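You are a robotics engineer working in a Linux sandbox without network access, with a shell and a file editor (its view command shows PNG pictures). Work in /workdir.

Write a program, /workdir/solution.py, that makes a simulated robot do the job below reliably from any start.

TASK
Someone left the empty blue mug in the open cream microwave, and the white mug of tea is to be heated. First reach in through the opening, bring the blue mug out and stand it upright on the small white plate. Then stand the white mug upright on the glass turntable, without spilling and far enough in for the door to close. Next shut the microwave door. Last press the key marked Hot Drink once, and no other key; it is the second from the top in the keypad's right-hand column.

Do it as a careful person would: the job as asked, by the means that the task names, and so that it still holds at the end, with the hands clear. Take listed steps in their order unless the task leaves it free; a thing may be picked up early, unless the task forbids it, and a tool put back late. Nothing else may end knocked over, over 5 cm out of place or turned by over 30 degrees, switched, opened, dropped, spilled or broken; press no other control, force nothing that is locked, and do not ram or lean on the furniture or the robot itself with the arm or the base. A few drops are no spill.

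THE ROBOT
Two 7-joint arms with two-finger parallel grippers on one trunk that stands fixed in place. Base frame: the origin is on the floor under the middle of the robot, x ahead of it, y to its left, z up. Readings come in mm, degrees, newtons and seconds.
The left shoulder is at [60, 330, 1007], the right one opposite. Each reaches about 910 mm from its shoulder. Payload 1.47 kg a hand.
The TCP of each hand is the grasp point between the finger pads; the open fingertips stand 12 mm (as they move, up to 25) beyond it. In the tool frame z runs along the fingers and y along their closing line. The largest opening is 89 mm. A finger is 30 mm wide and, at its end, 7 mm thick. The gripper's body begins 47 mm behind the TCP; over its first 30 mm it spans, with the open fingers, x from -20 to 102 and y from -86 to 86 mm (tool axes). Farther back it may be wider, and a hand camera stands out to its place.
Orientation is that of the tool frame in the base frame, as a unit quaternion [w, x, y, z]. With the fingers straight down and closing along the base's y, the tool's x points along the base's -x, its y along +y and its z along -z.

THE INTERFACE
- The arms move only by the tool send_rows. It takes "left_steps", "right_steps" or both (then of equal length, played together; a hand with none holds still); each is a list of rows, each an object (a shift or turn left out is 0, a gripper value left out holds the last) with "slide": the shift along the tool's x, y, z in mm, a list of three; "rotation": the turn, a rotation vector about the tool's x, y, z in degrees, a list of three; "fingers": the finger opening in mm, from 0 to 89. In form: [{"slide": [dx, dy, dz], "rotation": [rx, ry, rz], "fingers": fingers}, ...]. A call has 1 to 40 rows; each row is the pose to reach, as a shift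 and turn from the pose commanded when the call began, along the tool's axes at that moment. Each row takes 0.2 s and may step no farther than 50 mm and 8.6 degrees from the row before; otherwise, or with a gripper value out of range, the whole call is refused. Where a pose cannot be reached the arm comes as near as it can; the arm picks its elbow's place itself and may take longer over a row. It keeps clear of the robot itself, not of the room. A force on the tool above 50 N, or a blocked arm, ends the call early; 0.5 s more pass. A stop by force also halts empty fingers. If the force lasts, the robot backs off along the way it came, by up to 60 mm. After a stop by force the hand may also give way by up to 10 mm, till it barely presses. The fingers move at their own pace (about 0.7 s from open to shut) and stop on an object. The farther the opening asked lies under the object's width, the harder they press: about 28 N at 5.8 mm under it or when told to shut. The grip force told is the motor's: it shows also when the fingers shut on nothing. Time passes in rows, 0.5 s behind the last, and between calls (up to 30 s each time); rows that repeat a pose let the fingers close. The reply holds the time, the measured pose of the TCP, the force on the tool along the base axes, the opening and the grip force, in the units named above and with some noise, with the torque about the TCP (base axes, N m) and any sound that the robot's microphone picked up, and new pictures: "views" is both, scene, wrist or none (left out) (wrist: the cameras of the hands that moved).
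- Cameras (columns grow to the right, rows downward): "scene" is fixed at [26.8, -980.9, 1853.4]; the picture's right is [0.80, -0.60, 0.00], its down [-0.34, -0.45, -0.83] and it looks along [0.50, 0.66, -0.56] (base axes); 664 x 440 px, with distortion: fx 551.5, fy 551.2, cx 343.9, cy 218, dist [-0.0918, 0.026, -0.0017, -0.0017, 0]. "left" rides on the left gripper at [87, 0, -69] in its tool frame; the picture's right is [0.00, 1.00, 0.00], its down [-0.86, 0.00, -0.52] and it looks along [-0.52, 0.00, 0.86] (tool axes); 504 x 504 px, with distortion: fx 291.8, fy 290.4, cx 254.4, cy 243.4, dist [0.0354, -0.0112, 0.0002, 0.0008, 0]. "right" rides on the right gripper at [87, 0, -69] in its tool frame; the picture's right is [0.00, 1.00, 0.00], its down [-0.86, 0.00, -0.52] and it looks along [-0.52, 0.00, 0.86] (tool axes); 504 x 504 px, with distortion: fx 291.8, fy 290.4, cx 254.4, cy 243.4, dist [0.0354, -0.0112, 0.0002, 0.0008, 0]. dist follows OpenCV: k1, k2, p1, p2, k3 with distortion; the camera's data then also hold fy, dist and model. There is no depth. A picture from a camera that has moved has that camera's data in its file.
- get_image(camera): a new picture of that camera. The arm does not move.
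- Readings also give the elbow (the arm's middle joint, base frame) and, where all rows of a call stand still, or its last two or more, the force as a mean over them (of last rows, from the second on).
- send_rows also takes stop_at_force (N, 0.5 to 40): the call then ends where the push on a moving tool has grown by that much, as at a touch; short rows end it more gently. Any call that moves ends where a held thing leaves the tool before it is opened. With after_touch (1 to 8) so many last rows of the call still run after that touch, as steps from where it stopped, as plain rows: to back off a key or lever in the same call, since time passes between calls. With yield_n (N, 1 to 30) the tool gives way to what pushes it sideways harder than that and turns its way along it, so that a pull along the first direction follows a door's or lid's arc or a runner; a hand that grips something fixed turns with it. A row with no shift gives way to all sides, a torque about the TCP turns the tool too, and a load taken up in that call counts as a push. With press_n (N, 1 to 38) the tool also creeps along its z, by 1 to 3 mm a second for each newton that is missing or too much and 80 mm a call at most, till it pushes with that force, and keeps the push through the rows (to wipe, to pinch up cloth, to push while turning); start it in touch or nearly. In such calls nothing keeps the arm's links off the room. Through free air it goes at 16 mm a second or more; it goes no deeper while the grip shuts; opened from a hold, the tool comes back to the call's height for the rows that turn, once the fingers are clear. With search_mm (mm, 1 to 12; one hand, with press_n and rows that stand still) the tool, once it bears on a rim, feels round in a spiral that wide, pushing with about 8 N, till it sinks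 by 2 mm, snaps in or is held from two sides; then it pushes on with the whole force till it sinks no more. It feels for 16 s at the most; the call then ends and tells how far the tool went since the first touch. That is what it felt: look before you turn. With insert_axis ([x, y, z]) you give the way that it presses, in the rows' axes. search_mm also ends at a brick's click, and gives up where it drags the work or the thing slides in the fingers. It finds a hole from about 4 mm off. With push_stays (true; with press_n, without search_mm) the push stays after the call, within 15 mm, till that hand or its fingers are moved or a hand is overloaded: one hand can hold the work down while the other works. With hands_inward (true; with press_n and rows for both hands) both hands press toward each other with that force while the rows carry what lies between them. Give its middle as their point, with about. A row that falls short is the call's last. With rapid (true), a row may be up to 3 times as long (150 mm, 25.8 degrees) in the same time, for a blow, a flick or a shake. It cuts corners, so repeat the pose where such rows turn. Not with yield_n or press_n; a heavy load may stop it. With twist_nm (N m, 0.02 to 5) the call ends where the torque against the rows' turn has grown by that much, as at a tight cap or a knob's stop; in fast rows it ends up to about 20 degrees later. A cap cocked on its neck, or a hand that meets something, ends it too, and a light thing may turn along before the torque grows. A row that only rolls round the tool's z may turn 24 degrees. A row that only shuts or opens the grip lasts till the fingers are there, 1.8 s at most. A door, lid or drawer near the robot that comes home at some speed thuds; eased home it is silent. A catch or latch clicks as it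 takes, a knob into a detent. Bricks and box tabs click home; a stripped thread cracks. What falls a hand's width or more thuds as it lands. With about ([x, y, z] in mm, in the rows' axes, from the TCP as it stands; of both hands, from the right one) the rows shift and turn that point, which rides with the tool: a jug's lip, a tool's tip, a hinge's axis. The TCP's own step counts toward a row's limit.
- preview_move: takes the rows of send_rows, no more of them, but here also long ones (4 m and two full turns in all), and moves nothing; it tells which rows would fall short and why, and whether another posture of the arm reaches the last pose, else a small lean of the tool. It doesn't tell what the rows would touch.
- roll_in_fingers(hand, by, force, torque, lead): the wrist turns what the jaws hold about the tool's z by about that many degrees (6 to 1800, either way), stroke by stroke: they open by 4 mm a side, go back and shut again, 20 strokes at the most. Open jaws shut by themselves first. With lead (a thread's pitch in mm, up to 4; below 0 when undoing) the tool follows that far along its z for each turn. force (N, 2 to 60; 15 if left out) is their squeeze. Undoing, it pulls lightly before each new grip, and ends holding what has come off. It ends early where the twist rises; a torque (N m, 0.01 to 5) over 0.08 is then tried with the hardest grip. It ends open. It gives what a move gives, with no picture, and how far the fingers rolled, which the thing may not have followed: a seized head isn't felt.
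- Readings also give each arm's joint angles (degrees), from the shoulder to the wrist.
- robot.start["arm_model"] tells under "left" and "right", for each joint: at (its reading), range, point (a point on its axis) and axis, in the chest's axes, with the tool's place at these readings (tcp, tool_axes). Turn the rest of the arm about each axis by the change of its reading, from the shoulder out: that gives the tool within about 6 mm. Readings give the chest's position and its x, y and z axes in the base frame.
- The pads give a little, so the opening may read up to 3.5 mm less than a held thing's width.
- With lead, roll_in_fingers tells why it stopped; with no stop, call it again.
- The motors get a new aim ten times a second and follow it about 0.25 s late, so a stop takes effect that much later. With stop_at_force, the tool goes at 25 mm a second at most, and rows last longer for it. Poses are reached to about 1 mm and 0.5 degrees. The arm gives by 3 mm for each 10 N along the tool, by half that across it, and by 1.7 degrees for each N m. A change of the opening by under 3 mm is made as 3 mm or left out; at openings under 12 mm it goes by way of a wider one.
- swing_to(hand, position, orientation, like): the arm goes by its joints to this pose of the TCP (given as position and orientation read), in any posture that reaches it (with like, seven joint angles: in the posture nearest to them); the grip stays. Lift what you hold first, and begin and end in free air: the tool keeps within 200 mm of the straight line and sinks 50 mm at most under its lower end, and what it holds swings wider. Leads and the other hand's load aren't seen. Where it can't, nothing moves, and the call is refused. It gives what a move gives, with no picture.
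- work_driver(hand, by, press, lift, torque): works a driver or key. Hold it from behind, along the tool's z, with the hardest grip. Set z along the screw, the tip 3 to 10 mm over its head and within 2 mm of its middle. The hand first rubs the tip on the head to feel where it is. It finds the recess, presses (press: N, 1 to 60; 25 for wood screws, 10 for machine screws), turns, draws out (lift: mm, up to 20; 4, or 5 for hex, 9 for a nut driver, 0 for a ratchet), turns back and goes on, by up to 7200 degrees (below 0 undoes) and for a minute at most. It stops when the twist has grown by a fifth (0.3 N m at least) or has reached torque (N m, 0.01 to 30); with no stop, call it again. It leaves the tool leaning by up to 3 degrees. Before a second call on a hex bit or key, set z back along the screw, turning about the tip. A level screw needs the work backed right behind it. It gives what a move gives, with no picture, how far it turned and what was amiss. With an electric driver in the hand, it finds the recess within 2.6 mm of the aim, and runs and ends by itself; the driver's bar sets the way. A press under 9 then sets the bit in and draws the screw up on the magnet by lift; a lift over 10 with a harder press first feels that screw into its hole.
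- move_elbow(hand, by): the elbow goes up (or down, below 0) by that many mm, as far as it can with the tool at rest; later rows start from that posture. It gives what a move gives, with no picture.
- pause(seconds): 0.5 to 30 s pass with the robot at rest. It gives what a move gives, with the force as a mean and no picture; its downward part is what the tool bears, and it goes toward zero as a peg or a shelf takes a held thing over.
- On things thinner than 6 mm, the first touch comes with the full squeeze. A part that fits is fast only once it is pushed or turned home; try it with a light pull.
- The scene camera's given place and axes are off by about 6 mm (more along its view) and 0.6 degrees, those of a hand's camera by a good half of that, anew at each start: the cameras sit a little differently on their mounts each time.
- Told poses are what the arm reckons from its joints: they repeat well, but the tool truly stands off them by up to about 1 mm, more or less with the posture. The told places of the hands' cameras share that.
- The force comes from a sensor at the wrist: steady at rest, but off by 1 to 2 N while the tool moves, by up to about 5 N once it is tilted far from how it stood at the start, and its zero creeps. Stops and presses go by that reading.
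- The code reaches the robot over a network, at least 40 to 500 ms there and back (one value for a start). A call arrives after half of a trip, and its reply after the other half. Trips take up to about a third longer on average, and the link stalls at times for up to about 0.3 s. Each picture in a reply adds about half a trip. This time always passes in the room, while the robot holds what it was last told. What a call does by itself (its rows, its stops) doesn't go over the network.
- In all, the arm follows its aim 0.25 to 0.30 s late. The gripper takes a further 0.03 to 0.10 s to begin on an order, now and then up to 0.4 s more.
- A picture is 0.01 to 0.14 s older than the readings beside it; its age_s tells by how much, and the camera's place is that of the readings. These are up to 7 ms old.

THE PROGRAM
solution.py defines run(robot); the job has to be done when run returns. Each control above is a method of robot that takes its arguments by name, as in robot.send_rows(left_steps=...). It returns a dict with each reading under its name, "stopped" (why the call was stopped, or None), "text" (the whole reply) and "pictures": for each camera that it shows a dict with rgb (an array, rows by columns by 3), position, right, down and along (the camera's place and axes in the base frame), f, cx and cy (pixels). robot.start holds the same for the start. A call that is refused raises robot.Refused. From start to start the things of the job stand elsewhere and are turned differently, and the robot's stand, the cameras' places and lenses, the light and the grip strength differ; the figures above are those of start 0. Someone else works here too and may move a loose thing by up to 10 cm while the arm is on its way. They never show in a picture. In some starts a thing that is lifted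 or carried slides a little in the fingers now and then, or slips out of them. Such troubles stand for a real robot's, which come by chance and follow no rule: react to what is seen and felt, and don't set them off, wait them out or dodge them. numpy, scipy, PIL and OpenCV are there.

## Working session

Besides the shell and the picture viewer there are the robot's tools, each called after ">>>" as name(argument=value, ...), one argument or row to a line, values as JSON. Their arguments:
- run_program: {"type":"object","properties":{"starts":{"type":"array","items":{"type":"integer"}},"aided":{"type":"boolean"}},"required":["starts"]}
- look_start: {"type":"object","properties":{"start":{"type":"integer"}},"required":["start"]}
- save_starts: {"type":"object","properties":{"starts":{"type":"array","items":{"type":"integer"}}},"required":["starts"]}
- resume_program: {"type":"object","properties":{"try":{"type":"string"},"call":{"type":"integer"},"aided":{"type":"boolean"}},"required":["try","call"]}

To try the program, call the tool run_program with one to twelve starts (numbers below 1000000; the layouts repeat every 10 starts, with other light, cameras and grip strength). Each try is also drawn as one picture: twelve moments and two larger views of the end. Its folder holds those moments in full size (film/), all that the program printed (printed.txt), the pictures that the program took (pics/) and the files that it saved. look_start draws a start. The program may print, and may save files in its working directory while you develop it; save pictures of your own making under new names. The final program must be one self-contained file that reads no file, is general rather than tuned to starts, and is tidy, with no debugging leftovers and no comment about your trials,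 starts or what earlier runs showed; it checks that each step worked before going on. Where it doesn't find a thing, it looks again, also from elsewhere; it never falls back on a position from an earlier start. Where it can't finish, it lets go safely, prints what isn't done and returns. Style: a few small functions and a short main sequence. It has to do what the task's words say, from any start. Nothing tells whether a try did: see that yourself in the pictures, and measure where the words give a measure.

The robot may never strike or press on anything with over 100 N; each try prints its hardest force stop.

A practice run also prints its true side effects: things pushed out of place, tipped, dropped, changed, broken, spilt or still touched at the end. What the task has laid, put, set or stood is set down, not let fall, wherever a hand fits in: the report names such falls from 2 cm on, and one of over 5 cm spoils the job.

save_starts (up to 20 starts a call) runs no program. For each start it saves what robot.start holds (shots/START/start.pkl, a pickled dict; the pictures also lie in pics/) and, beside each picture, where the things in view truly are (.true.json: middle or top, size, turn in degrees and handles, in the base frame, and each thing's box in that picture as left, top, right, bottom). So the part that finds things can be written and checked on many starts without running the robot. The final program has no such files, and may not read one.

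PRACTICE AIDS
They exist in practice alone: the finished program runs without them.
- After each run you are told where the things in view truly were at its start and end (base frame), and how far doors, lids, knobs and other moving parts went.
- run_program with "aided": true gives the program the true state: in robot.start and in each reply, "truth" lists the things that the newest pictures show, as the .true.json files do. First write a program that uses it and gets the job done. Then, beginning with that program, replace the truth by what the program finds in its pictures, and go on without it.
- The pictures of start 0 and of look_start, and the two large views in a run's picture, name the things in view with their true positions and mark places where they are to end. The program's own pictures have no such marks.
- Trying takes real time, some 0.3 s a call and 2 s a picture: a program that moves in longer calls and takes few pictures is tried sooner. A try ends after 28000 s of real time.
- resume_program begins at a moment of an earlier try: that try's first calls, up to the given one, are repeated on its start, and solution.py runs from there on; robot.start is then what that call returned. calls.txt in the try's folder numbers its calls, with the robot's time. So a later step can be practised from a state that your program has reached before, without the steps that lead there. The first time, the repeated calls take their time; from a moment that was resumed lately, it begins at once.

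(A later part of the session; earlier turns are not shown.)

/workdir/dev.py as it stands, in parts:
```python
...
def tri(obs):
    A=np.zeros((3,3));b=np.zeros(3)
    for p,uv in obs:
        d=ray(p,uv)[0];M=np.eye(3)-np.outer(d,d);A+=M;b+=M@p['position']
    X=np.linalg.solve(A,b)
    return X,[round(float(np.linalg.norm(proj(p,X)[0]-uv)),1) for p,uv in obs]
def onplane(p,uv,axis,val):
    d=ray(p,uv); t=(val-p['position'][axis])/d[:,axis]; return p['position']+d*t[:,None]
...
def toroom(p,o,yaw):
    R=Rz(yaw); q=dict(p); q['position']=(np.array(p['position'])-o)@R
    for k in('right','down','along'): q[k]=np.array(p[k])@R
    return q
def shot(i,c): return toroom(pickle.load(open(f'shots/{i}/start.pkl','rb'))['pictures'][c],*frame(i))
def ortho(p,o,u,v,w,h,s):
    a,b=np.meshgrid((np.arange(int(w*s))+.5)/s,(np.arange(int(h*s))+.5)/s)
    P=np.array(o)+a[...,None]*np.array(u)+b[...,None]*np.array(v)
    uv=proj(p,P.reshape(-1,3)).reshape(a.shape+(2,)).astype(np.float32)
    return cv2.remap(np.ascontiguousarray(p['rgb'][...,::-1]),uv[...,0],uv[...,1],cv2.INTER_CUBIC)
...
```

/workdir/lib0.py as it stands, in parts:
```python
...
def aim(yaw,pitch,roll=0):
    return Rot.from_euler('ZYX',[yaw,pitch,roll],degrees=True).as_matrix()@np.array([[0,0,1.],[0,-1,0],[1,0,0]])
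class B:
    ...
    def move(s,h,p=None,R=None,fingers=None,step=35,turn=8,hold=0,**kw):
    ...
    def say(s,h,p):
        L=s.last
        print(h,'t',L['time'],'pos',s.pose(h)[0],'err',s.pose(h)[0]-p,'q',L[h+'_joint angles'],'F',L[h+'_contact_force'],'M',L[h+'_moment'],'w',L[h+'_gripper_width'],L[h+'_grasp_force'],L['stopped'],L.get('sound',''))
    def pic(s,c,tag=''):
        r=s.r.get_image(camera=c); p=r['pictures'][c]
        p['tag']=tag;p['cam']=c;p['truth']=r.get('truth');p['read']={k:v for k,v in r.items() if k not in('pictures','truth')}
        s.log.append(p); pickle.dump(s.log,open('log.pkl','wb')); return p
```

View /workdir/viz/a.png

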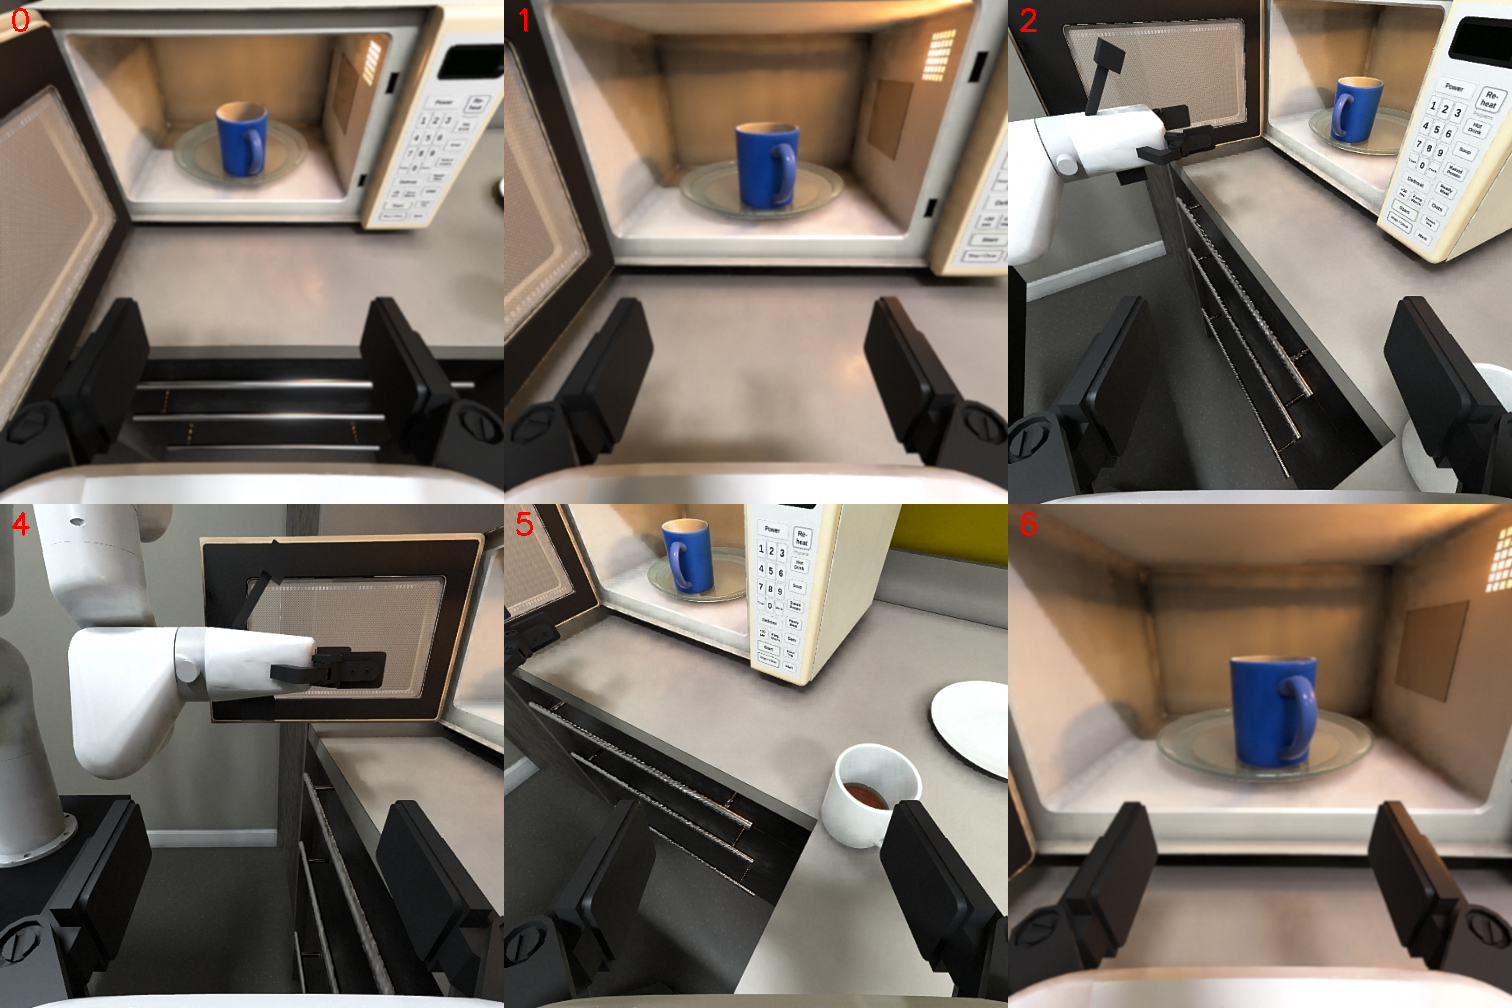

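View /workdir/viz/b.png

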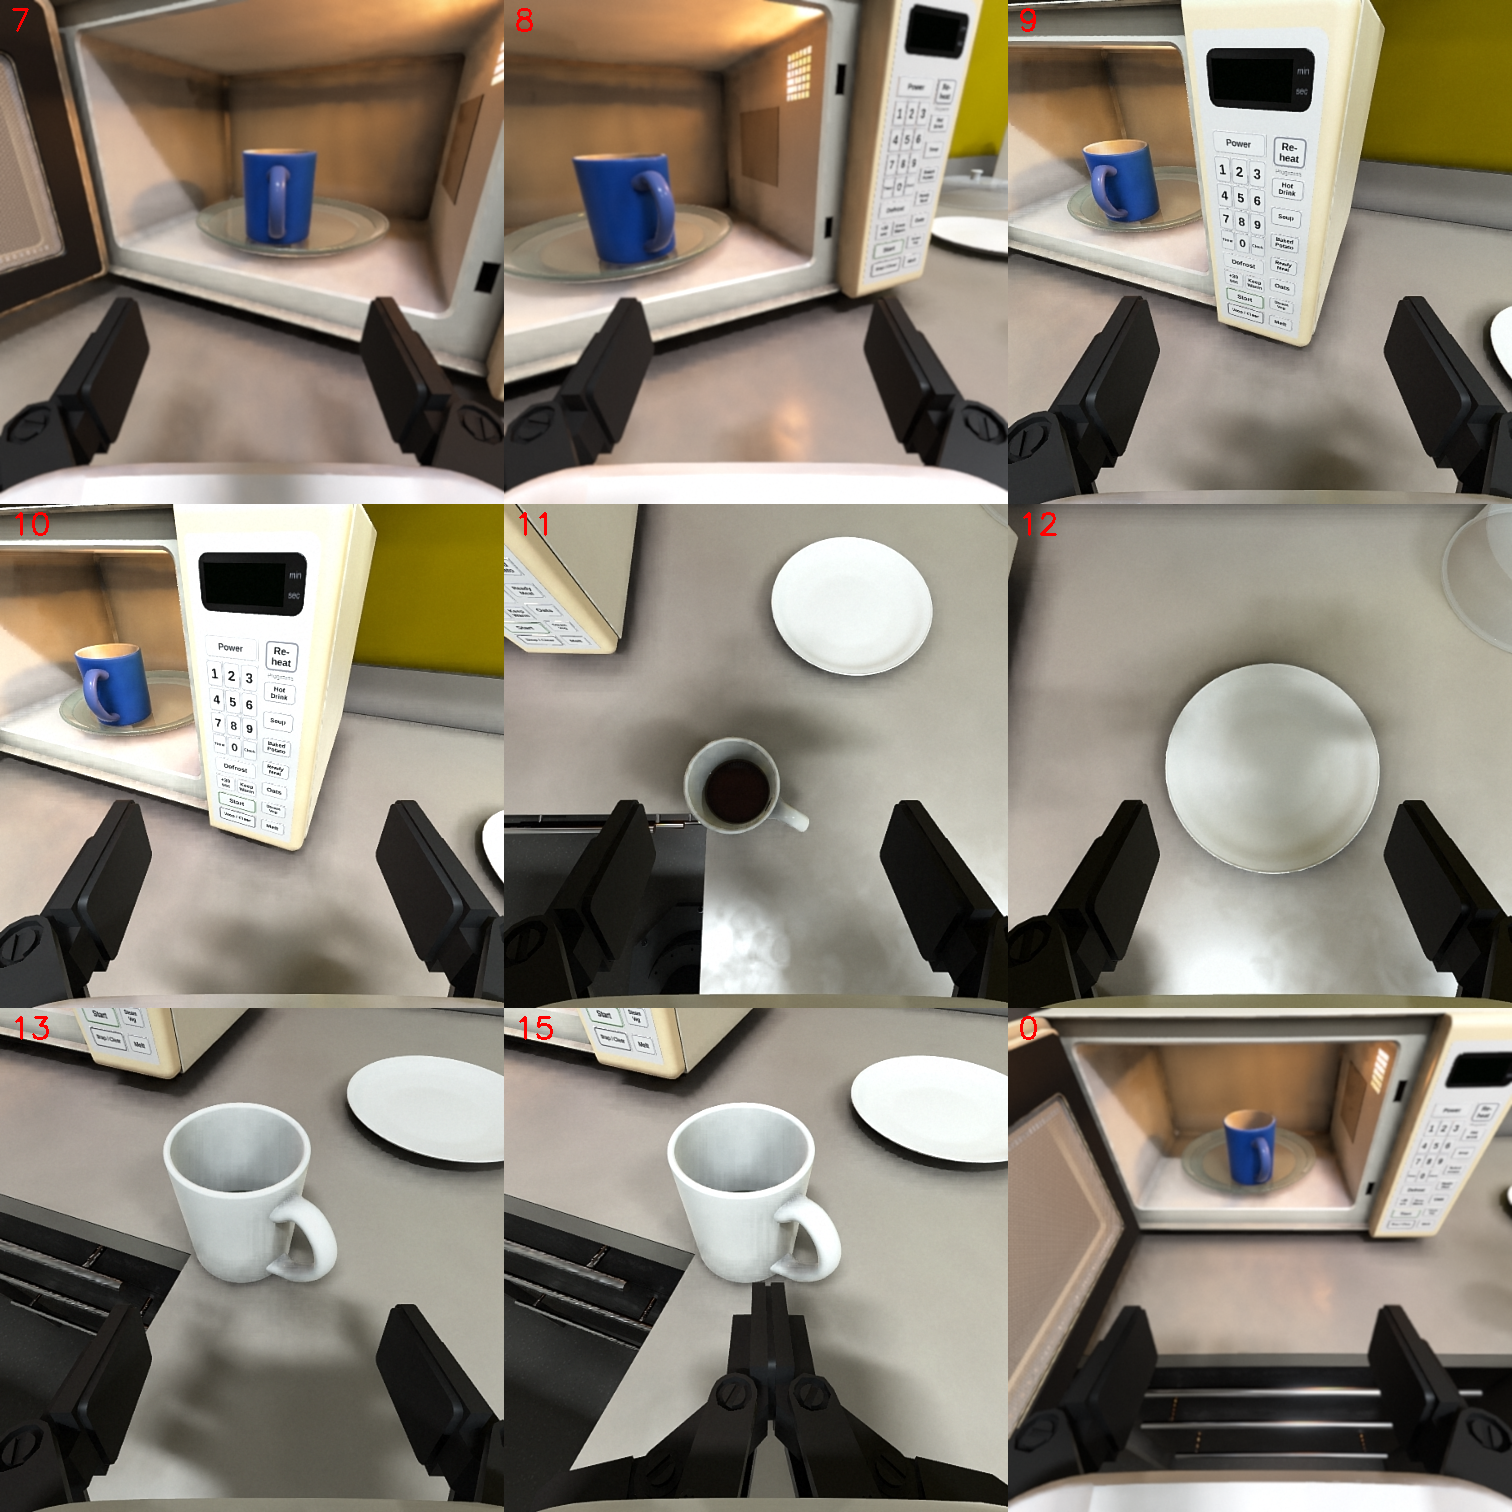

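View /workdir/runs/003_start0/film.png

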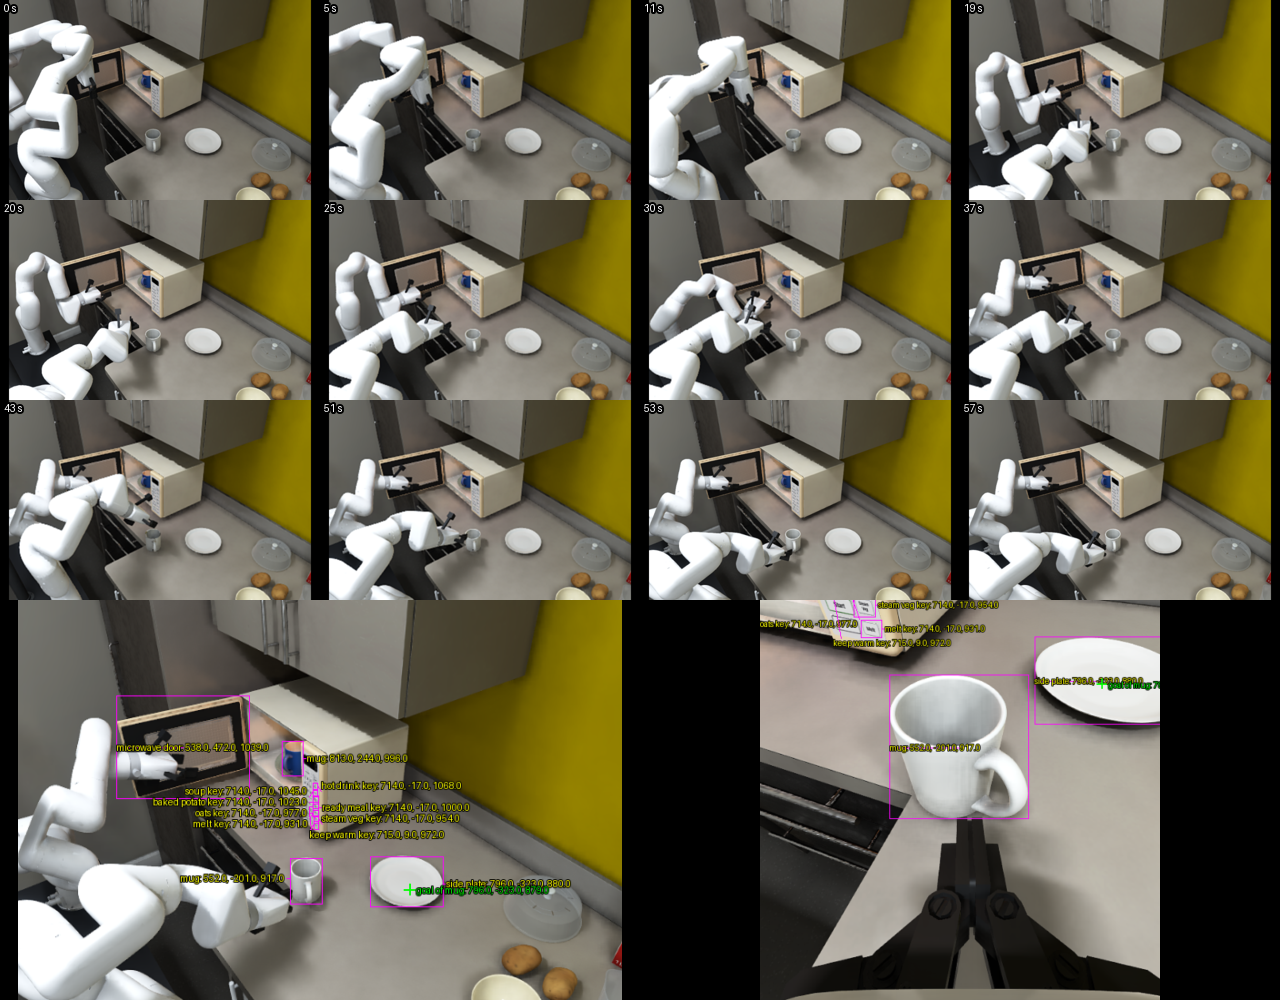

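```bash
cd /workdir; cat >> dev.py <<'E'
def grid(im,a0,da,b0,db,s,step=20):
    im=im.copy();h,w=im.shape[:2];ov=im.copy()
    for a in range(-2000,2000,step):
        x=int(round((a-a0)*da*s))
        if 0<=x<w: cv2.line(ov,(x,0),(x,h),(0,255,0),1); cv2.putText(im,str(a),(x+1,12),0,.4,(0,0,255),1); cv2.putText(ov,str(a),(x+1,12),0,.4,(0,0,255),1)
        y=int(round((a-b0)*db*s))
        if 0<=y<h: cv2.line(ov,(0,y),(w,y),(0,255,0),1); cv2.putText(im,str(a),(0,y-1),0,.4,(0,0,255),1); cv2.putText(ov,str(a),(0,y-1),0,.4,(0,0,255),1)
    return cv2.addWeighted(im,.7,ov,.3,0)
E
python3 -c "
from dev import *
L=pickle.load(open('runs/003_start0/log.pkl','rb'))
p=L[4]; t=np.array(p['read']['left_position']); print(t)
a=grid(ortho(p,t+[-340,0,160],[1,0,0],[0,0,-1],400,320,2),-340,1,160,-1,2)
a=(255*(a/255.)**.6).astype(np.uint8)
# white mug in its handle plane
h=np.array([np.cos(np.radians(-118)),np.sin(np.radians(-118)),0]); c=np.array([552,-201,870.])-19*h
b=grid(ortho(L[13],c-50*h+[0,0,130],h,[0,0,-1],150,160,4),-50,1,130,-1,4,10)
cv2.imwrite('viz/a.png',np.hstack([a,b]))
O=np.array([734,451,0.])
R=[toroom(p,O,0) for p in L]
a=grid(ortho(R[0],[5,40,1200],[0,-1,0],[0,0,-1],460,340,2),40,-1,1200,-1,2)
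b=grid(ortho(R[9],[-21,-380,1200],[0,-1,0],[0,0,-1],130,170,4),-380,-1,1200,-1,4,10)
c=grid(ortho(R[9],[-21,-380,1040],[0,-1,0],[0,0,-1],130,170,4),-380,-1,1040,-1,4,10)
cv2.imwrite('viz/b.png',np.hstack([a,b,c]))
keys={}
for p in L:
    for t in (p['truth']['things'] if isinstance(p['truth'],dict) else p['truth']):
        if 'key' in t['name']: keys[t['name']]=np.array(t['centre'])-O
for k,v in keys.items(): print(k,v,end='; ')
print()
print('latch up',tri([(R[0],(393,82)),(R[1],(978-504,66)),(R[8],(841-504,79))]))
print('latch lo',tri([(R[0],(362,181)),(R[1],(931-504,207)),(R[8],(829-504,227)),(R[7],(487,277))]))
print('back top left',tri([(R[1],(660-504,40)),(R[6],(1143-1008,565-504)),(R[7],(222,73))]))
print('back top right',tri([(R[1],(854-504,38)),(R[6],(1394-1008,565-504)),(R[7],(463,53)),(R[8],(722-504,68))]))
print('door inner face', tri([(R[4],(203,540-504)),(shot(8,'scene'),(121,163)),(shot(6,'scene'),(194,183))]))
print(onplane(R[4],[(203,540-504),(212,720-504),(485,535-504),(441,724-504)],1,-10))
print('tea',onplane(L[11],[(705-504,790-504),(768-504,790-504)],2,915))
"
```

```text
Traceback (most recent call last):
  File "<string>", line 4, in <module>
    p=L[4]; t=np.array(p['read']['left_position']); print(t)
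                       ~~~~~~~~~^^^^^^^^^^^^^^^^^
KeyError: 'left_position'
```

View /workdir/viz/a.png

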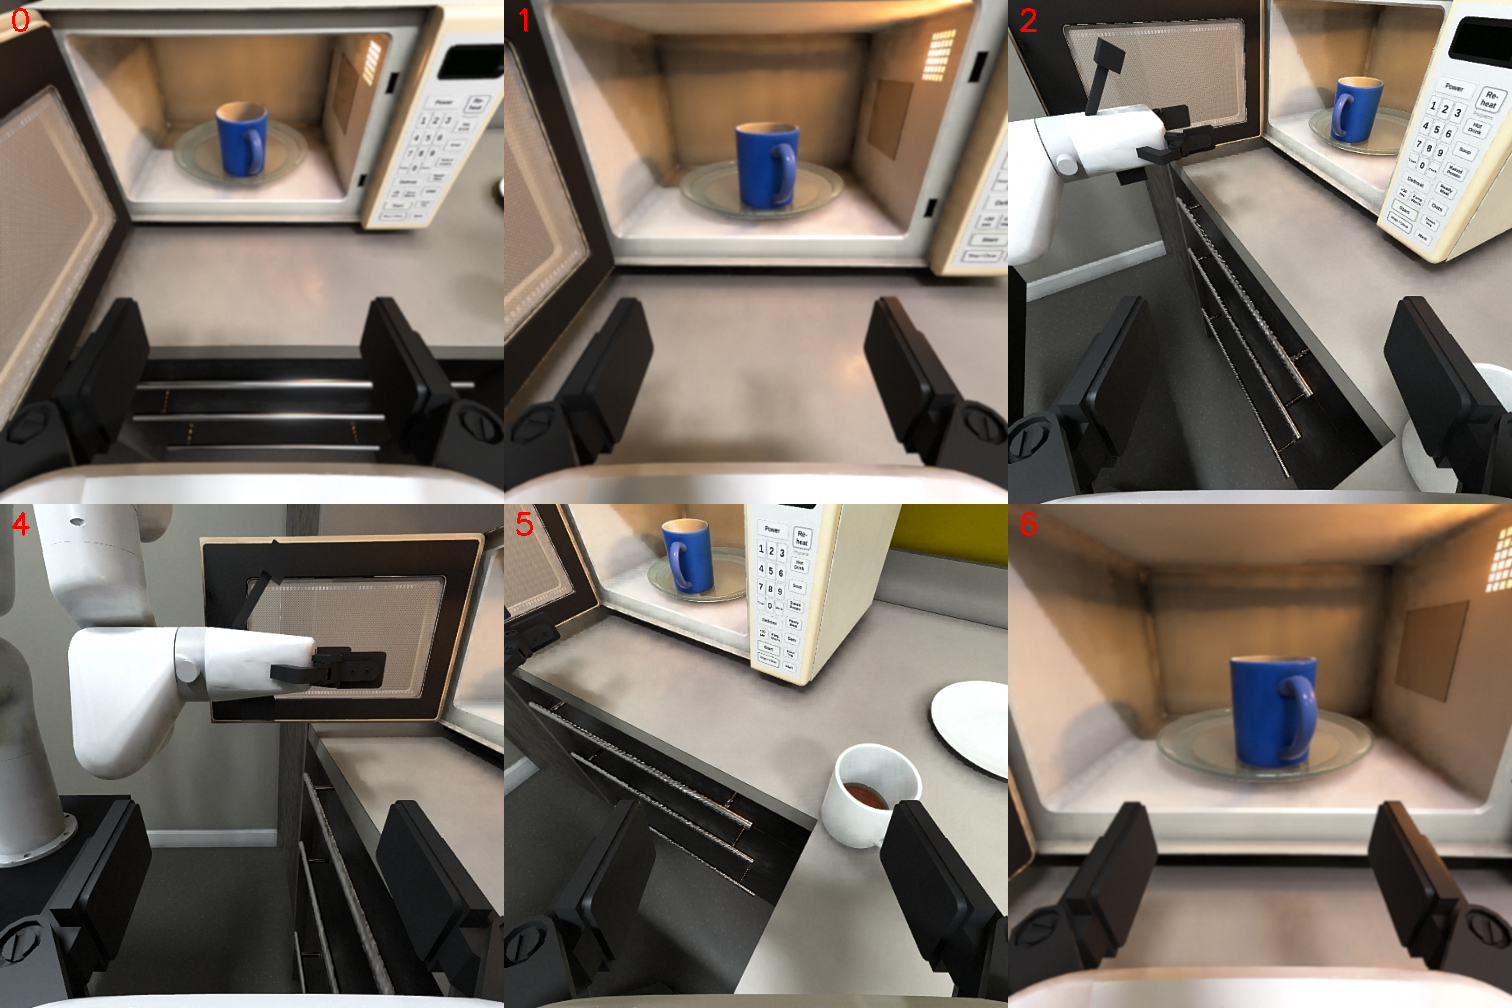

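View /workdir/viz/b.png

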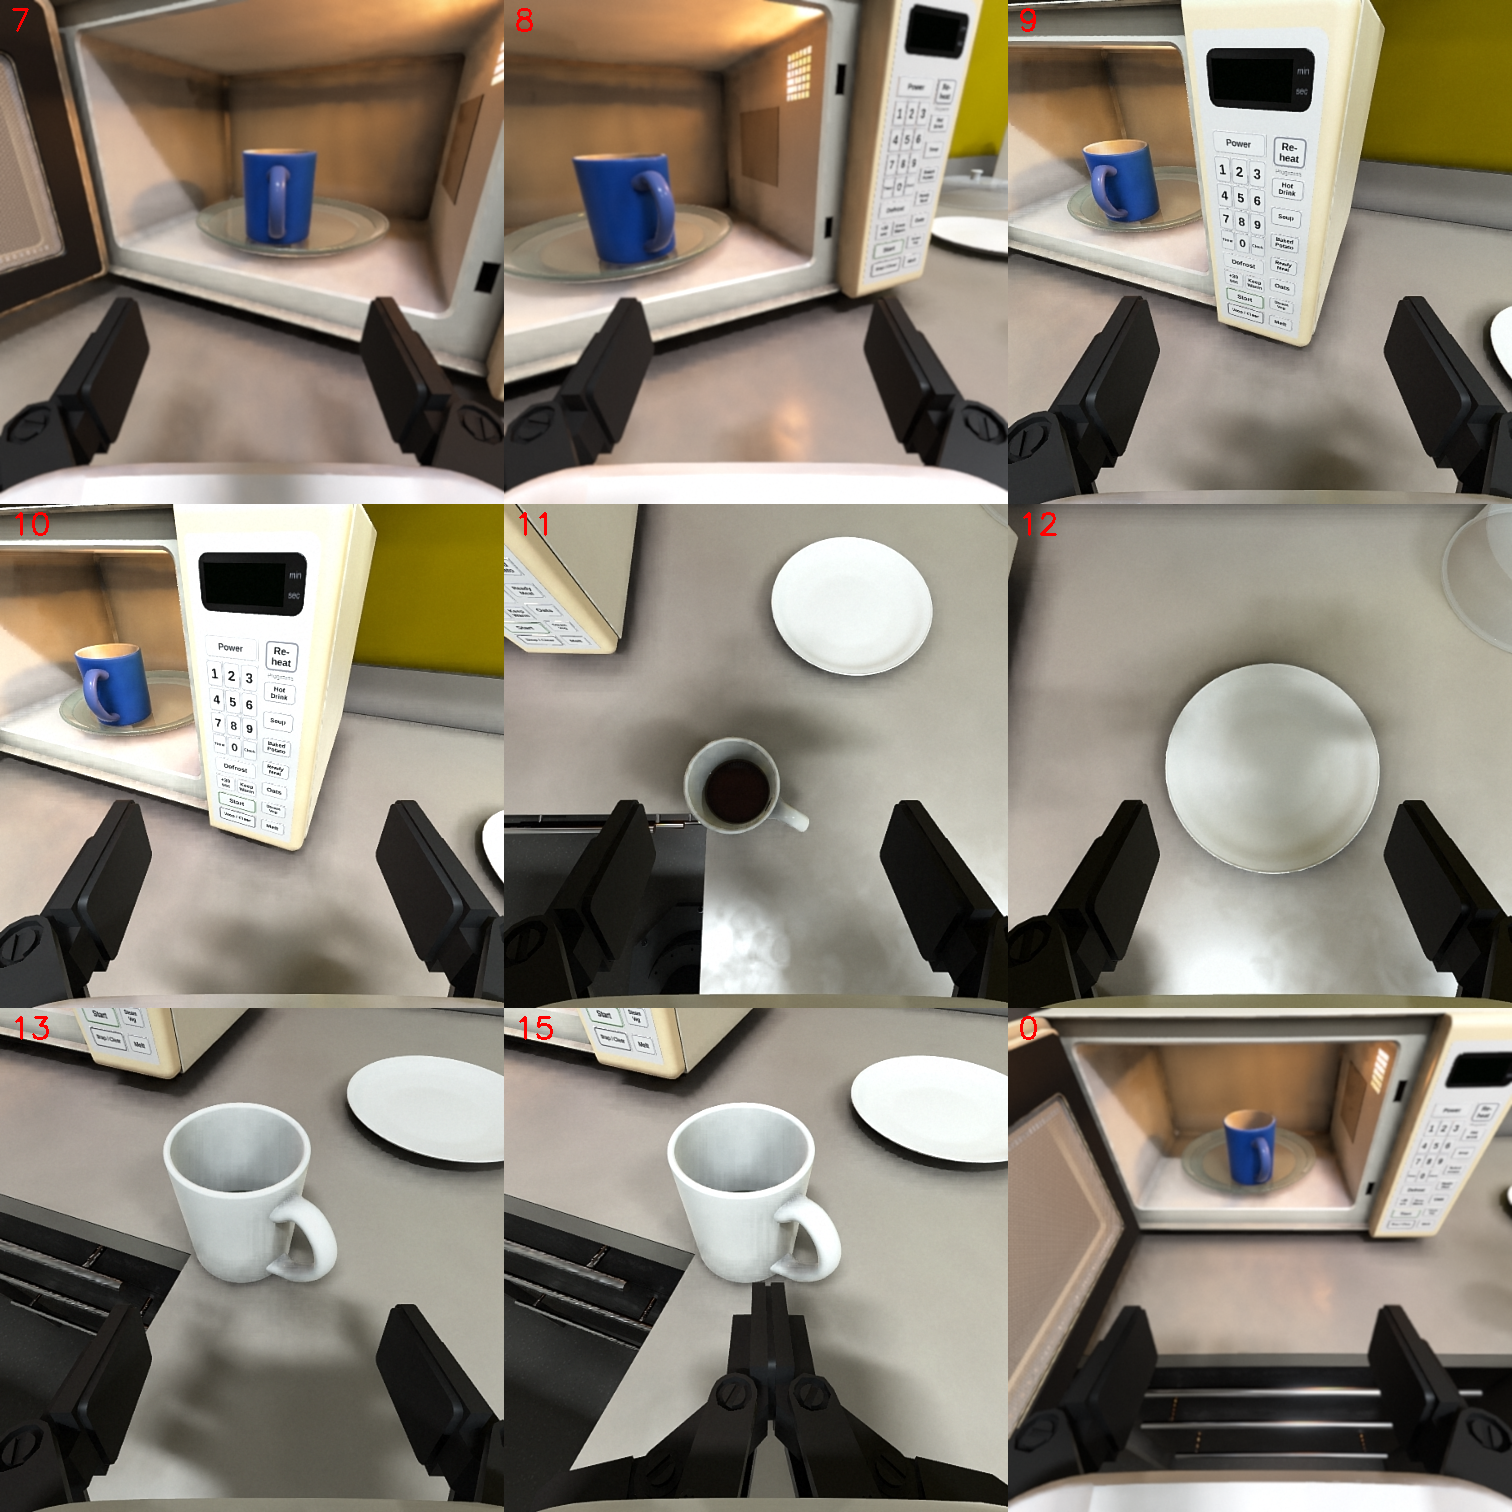

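```bash
cd /workdir; rm viz/a.png viz/b.png; python3 -c "
from dev import *
L=pickle.load(open('runs/003_start0/log.pkl','rb'))
p=L[4]; print(p['read']); t=np.array([520,259.8,1019.6])
a=grid(ortho(p,t+[-340,0,160],[1,0,0],[0,0,-1],400,320,2),-340,1,160,-1,2)
a=(255*(a/255.)**.6).astype(np.uint8)
h=np.array([np.cos(np.radians(-118)),np.sin(np.radians(-118)),0]); c=np.array([552,-201,870.])-19*h
b=grid(ortho(L[13],c-50*h+[0,0,130],h,[0,0,-1],150,160,4),-50,1,130,-1,4,10)
cv2.imwrite('viz/a.png',np.hstack([a,b]))
O=np.array([734,451,0.])
R=[toroom(p,O,0) for p in L]
a=grid(ortho(R[0],[5,40,1200],[0,-1,0],[0,0,-1],460,340,2),40,-1,1200,-1,2)
b=grid(ortho(R[9],[-21,-380,1200],[0,-1,0],[0,0,-1],130,170,4),-380,-1,1200,-1,4,10)
c=grid(ortho(R[9],[-21,-380,1040],[0,-1,0],[0,0,-1],130,170,4),-380,-1,1040,-1,4,10)
cv2.imwrite('viz/b.png',np.hstack([a,b,c]))
keys={}
for p in L:
    for t in (p['truth']['things'] if isinstance(p['truth'],dict) else p['truth']):
        if 'key' in t['name']: keys[t['name']]=np.array(t['centre'])-O
for k,v in keys.items(): print(k,v,end='; ')
print()
print('latch up',tri([(R[0],(393,82)),(R[1],(978-504,66)),(R[8],(841-504,79))]))
print('latch lo',tri([(R[0],(362,181)),(R[1],(931-504,207)),(R[8],(829-504,227)),(R[7],(487,277))]))
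print('back top left',tri([(R[1],(660-504,40)),(R[6],(1143-1008,565-504)),(R[7],(222,73))]))
print('back top right',tri([(R[1],(854-504,38)),(R[6],(1394-1008,565-504)),(R[7],(463,53)),(R[8],(722-504,68))]))
print('door inner face', tri([(R[4],(203,540-504)),(shot(8,'scene'),(121,163)),(shot(6,'scene'),(194,183))]))
print(onplane(R[4],[(203,540-504),(212,720-504),(485,535-504),(441,724-504)],1,-10))
print('tea',onplane(L[11],[(705-504,790-504),(768-504,790-504)],2,915))
"
```

```text
{'stopped': None, 'text': 'taken', 'taken': ''}
hot drink key [ -20. -468. 1068.]; one key [ -19. -417. 1076.]; four key [ -19. -417. 1056.]; power level key [ -19. -431. 1096.]; seven key [ -19. -417. 1035.]; two key [ -19. -431. 1076.]; five key [ -19. -431. 1056.]; timer key [ -19. -417. 1014.]; eight key [ -19. -431. 1035.]; three key [ -20. -445. 1076.]; six key [ -20. -445. 1056.]; zero key [ -19. -431. 1014.]; add thirty seconds key [ -19. -421.  972.]; defrost key [ -19. -431.  992.]; start key [ -19. -431.  951.]; reheat key [ -20. -468. 1094.]; soup key [ -20. -468. 1045.]; keep warm key [ -19. -442.  972.]; oats key [ -20. -468.  977.]; ready meal key [ -20. -468. 1000.]; steam veg key [ -20. -468.  954.]; stop key [ -19. -431.  930.]; baked potato key [ -20. -468. 1023.]; nine key [ -20. -445. 1035.]; clock key [ -20. -445. 1014.]; melt key [ -20. -468.  931.]; 
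latch up (array([  20.1, -384.6, 1104.8]), [0.5, 1.2, 0.4])
latch lo (array([  13.4, -381.4,  973.1]), [1.0, 0.8, 0.3, 1.2])
back top left (array([ 242. ,  -47.6, 1141.7]), [3.1, 1.1, 2.8])
back top right (array([ 258.5, -354.8, 1145.4]), [14.2, 4.6, 9.3, 4.7])
door inner face (array([-391.6,   14.1, 1183.7]), [2.8, 4.7, 3.8])
[[-384.8  -10.  1180.1]
 [-387.9  -10.   912.1]
 [  16.2  -10.  1181.8]
 [  19.8  -10.   901.7]]
tea [[ 562.7 -157.3  915. ]
 [ 562.7 -220.4  915. ]]
```

View /workdir/viz/a.png

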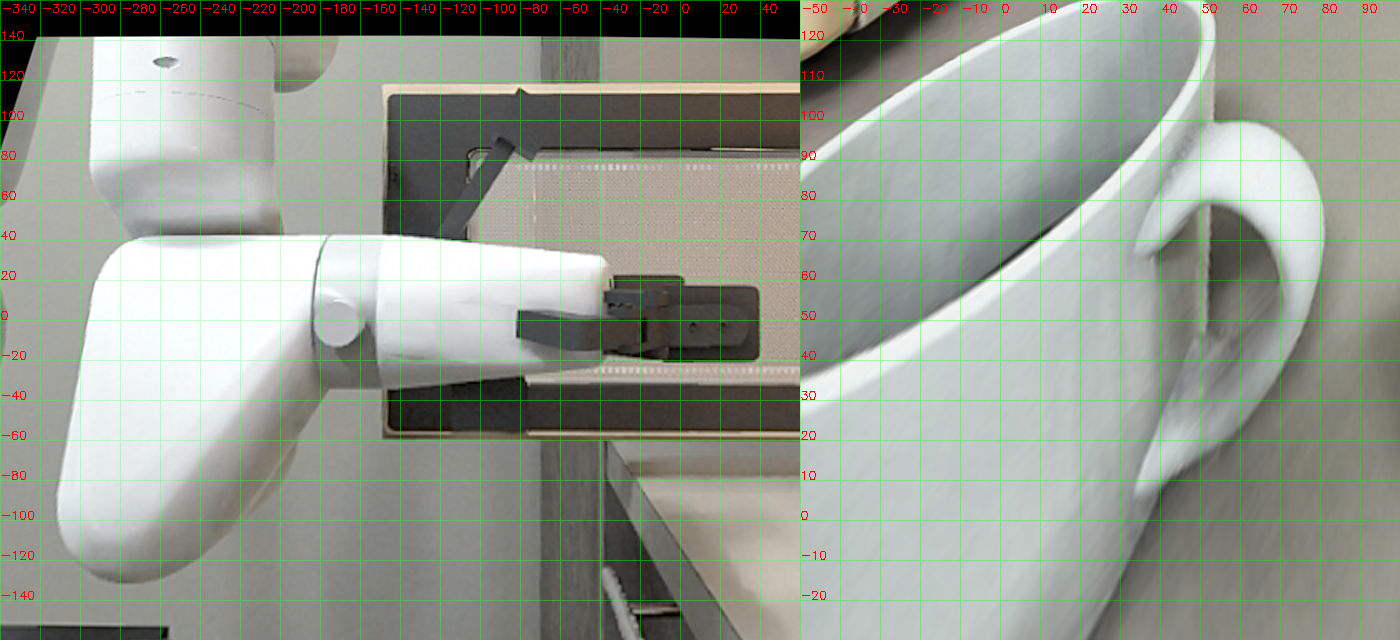

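View /workdir/viz/b.png

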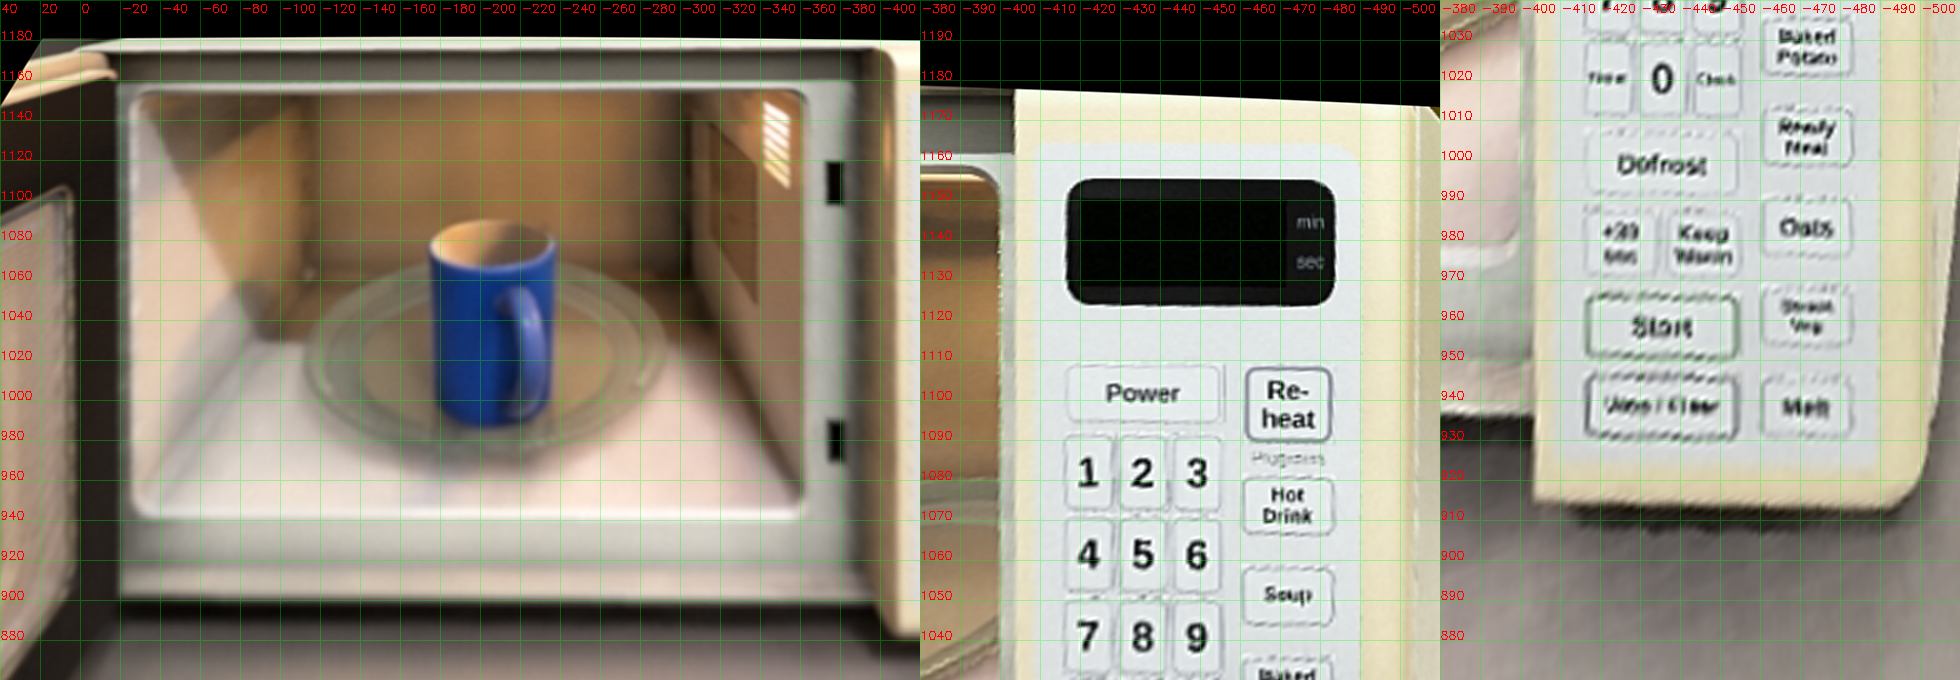

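```bash
cd /workdir; cat >> lib0.py <<'E'
    def swing(s,h,p,R,like):
        s.last=s.r.swing_to(hand=h,position=list(map(float,p)),orientation=list(Rot.from_matrix(R).as_quat(scalar_first=True)),like=like); s.say(h,np.array(p))
    def mugs(s,c):
        t=s.pic(c)['truth']; t=t['things'] if isinstance(t,dict) else t
        m=[(x['centre'],x['yaw'],x['tilt'],x['foot_top_z']) for x in t if x['name']=='mug']; print('   MUGS',m); return m
def u(a): return np.array([np.cos(np.radians(a)),np.sin(np.radians(a)),0])
Z=np.array([0,0,1.])
E
cat lib0.py > solution.py; cat >> solution.py <<'E'
def run(robot):
    b=B(robot); O=np.array([684,501,0.]); h='left'
    b.swing('right',[330,-400,1250],aim(-15,70),[-15,-30,0,90,0,90,0])
    b.swing(h,[400,250,1250],aim(-10,45),[10,-50,0,130,0,40,0]); b.pic(h)
    b.move(h,O+[-200,-230,1080],aim(-5,15)); b.mugs(h)
    r=robot.preview_move(left_steps=[dict(slide=[0,0,100]),dict(slide=[0,0,700])]); print(r)
    r=robot.preview_move(left_steps=[dict(slide=[0,0,100])]); print(r)
    c=np.array([763,294,948.])+19*u(20); R=aim(20,15)
    b.move(h,c-130*u(20)+60*Z,R,fingers=50); b.mugs(h)
    b.move(h,c-69*u(20)+60*Z,R,step=15)
    b.move(h,fingers=0,hold=2); b.mugs(h)
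    b.move(h,c-69*u(20)+75*Z,R,step=5,hold=3); b.mugs(h)
    b.move(h,O+[-170,-260,1023],aim(0,15),step=15,hold=3); b.mugs(h)
    b.move(h,O+[-180,-130,945],aim(5,15),step=15,hold=3); b.mugs(h)
    b.move(h,O+[-180,-130,920],step=3,stop_at_force=4); b.mugs(h); print(b.last['text'])
    b.move(h,fingers=50,hold=1); b.mugs(h)
    b.move(h,O+[-220,-140,1060],aim(0,25))
    c=np.array([543,-115,870.])+19*u(-32); R=aim(-32,15)
    b.move(h,c-130*u(-32)+160*Z,R); b.mugs(h)
    b.move(h,c-130*u(-32)+60*Z,R); b.mugs(h)
    b.move(h,c-69*u(-32)+60*Z,R,step=15)
    b.move(h,fingers=0,hold=2); b.mugs(h)
    b.move(h,c-69*u(-32)+75*Z,R,step=5,hold=3); b.mugs(h)
    b.move(h,O+[-180,-330,945],aim(-10,15),step=15,hold=3); b.mugs(h)
    b.last=robot.pause(seconds=15); b.mugs(h)
    b.move(h,O+[-180,-330,920],step=3,stop_at_force=5); b.mugs(h)
    b.move(h,fingers=50,hold=1); b.mugs(h)
    b.move(h,O+[-220,-330,1080],aim(0,15))
E
```

```text
(no output)
```

>>> run_program(
  starts=[4],
  aided=true,
)

```text
start 4: the program ran to its end; ended at 68 s after 41 calls; force stops 0; side effects: none; picture: runs/004_start4/film.png
truly, at the start (base frame, mm): mug middle [763.0, 294.0, 996.0], turned -160.0 degrees; side plate middle [756.0, -203.0, 880.0], turned -8.0 degrees; mug middle [543.0, -115.0, 917.0], turned 148.0 degrees; microwave door middle [487.0, 497.0, 1039.0], turned to 90.0 degrees (shut 0.0, open 100.0); hot drink key middle [664.0, 33.0, 1068.0], slid to -0.0 (shut 0.0, open 1.0); reheat key middle [664.0, 33.0, 1094.0], slid to -0.0 (shut 0.0, open 1.0); power level key middle [665.0, 70.0, 1096.0], slid to -0.0 (shut 0.0, open 1.0); three key middle [664.0, 56.0, 1076.0], slid to -0.0 (shut 0.0, open 1.0); two key middle [665.0, 70.0, 1076.0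], slid to -0.0 (shut 0.0, open 1.0); soup key middle [664.0, 33.0, 1045.0], slid to -0.0 (shut 0.0, open 1.0); six key middle [664.0, 56.0, 1056.0], slid to -0.0 (shut 0.0, open 1.0); one key middle [665.0, 84.0, 1076.0], slid to -0.0 (shut 0.0, open 1.0); five key middle [665.0, 70.0, 1056.0], slid to -0.0 (shut 0.0, open 1.0); four key middle [665.0, 84.0, 1056.0], slid to -0.0 (shut 0.0, open 1.0); nine key middle [664.0, 56.0, 1035.0], slid to -0.0 (shut 0.0, open 1.0); baked potato key middle [664.0, 33.0, 1023.0], slid to -0.0 (shut 0.0, open 1.0)
truly, at the end (base frame, mm): mug middle [554.0, 374.0, 917.0], turned -176.0 degrees; side plate middle [756.0, -203.0, 880.0], turned -8.0 degrees; mug middle [553.0, 162.0, 917.0], turned 169.0 degrees; microwave turntable top [842.0, 307.0, 948.0], turned -90.0 degrees; microwave door middle [487.0, 503.0, 1039.0], turned to 91.8 degrees (shut 0.0, open 100.0); hot drink key middle [664.0, 33.0, 1068.0], slid to -0.0 (shut 0.0, open 1.0); one key middle [665.0, 84.0, 1076.0], slid to -0.0 (shut 0.0, open 1.0); four key middle [665.0, 84.0, 1056.0], slid to -0.0 (shut 0.0, open 1.0); seven key middle [665.0, 84.0, 1035.0], slid to -0.0 (shut 0.0, open 1.0); two key middle [665.0, 70.0, 1076.0], slid to -0.0 (shut 0.0, open 1.0); power level key middle [665.0, 70.0, 1096.0], slid to -0.0 (shut 0.0, open 1.0); five key middle [665.0, 70.0, 1056.0], slid to -0.0 (shut 0.0, open 1.0); timer key middle [665.0, 84.0, 1014.0], slid to -0.0 (shut 0.0, open 1.0); eight key middle [665.0, 70.0, 1035.0], slid to -0.0 (shut 0.0, open 1.0); three key middle [664.0, 56.0, 1076.0], slid to -0.0 (shut 0.0, open 1.0); six key middle [664.0, 56.0, 1056.0], slid to -0.0 (shut 0.0, open 1.0)
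truly, parts that move: microwave door turns from 0 (shut) to 100 (open) degrees: 90 at the start, 90 to 91.8 on the way, 91.8 at the end; hot drink key slides from 0 (shut) to 1 (open) mm: -0 at the start, -0 to -0 on the way, -0 at the end; reheat key slides from 0 (shut) to 1 (open) mm: -0 at the start, -0 to -0 on the way, -0 at the end; power level key slides from 0 (shut) to 1 (open) mm: -0 at the start, -0 to -0 on the way, -0 at the end; three key slides from 0 (shut) to 1 (open) mm: -0 at the start, -0 to -0 on the way, -0 at the end; two key slides from 0 (shut) to 1 (open) mm: -0 at the start, -0 to -0 on the way, -0 at the end; soup key slides from 0 (shut) to 1 (open) mm: -0 at the start, -0 to -0 on the way, -0 at the end; six key slides from 0 (shut) to 1 (open) mm: -0 at the start, -0 to -0 on the way, -0 at the end
5  0.1] q [-46.8, -44.0, 85.1, 150.0, -11.1, -41.7, 52.1] F [-0.1, 0.1, -0.1] M [-0.03, -0.02, 0.01] w 50.4 0.0 None 
   MUGS [([554.0, 374.0, 917.0], -176.0, 0, [870.0, 965.0]), ([543.0, -115.0, 917.0], 148.0, 0, [870.0, 965.0])]
left t 35.6 pos [448.5 -55.9 930.1] err [-0.4  0.3  0.1] q [-62.3, -58.3, 107.0, 149.5, 2.2, -55.6, 57.1] F [-1.0, -0.1, -0.1] M [-0.01, -0.04, 0.08] w 50.4 0.0 None 
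   MUGS [([554.0, 374.0, 917.0], -176.0, 0, [870.0, 965.0]), ([543.0, -115.0, 917.0], 148.0, 0, [870.0, 965.0])]
left t 37.6 pos [501.4 -87.6 929.9] err [ 0.8  0.9 -0.1] q [-72.0, -60.1, 109.6, 137.2, -0.4, -51.3, 57.9] F [-0.2, 0.1, 0.1] M [-0.01, 0.02, 0.02] w 50.4 0.1 None 
left t 39.3 pos [501.4 -87.8 930.6] err [ 0.  -0.2  0.7] q [-72.0, -60.1, 109.5, 137.2, -0.4, -51.3, 57.9] F [-0.4, -0.1, 0.0] M [-0.07, -0.07, 0.01] w 13.6 28.0 None 
   MUGS [([554.0, 374.0, 917.0], -176.0, 0, [870.0, 965.0]), ([543.0, -114.0, 917.0], 147.0, 0, [870.0, 965.0])]
left t 41.3 pos [500.4 -88.6 944. ] err [-0.2 -0.1 -1. ] q [-70.8, -57.2, 107.6, 137.6, -2.9, -49.4, 57.1] F [-0.2, 0.1, -3.6] M [0.1, 0.2, 0.01] w 13.6 27.8 None 
   MUGS [([554.0, 374.0, 917.0], -176.0, 0, [870.0, 965.0]), ([542.0, -115.0, 930.0], 147.0, 1, [882.0, 979.0])]
left t 46.4 pos [505.1 170.3 943.8] err [ 1.1 -0.7 -1.2] q [-78.4, -55.7, 99.9, 164.1, -1.8, -64.8, 57.6] F [-0.2, -0.2, -3.6] M [0.03, 0.21, 0.05] w 13.6 28.2 None 
   MUGS [([554.0, 374.0, 917.0], -176.0, 0, [870.0, 965.0]), ([554.0, 161.0, 931.0], 169.0, 0, [883.0, 979.0])]
   MUGS [([554.0, 374.0, 917.0], -176.0, 0, [870.0, 965.0]), ([554.0, 161.0, 931.0], 169.0, 0, [883.0, 979.0])]
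left t 64.5 pos [504.3 171.1 930.3] err [ 0.3  0.1 10.3] q [-80.8, -58.1, 104.0, 163.7, 1.2, -66.9, 58.6] F [-1.3, -0.3, -0.8] M [0.04, 0.07, 0.03] w 13.6 27.4 stopped in row 7 (left hand): the force on the tool changed by as much as was asked; the commanded pose now lies on the row's line, as far along as the tool got 
   MUGS [([554.0, 374.0, 917.0], -176.0, 0, [870.0, 965.0]), ([553.0, 162.0, 918.0], 169.0, 0, [870.0, 966.0])]
left t 66.2 pos [504.3 171.1 930.2] err [ 0.   0.  -0.1] q [-80.8, -58.1, 104.1, 163.7, 1.2, -66.9, 58.6] F [-0.3, 0.2, 0.0] M [-0.03, -0.02, 0.0] w 50.4 0.1 None 
   MUGS [([554.0, 374.0, 917.0], -176.0, 0, [870.0, 965.0]), ([553.0, 162.0, 917.0], 169.0, 0, [870.0, 965.0])]
left t 68.4 pos [ 464.8  171.  1080.1] err [0.8 0.  0.1] q [-31.1, -58.4, 47.3, 165.4, -34.1, -19.6, 70.0] F [-0.3, -0.1, 0.4] M [-0.02, 0.06, 0.03] w 50.4 0.1 None
```

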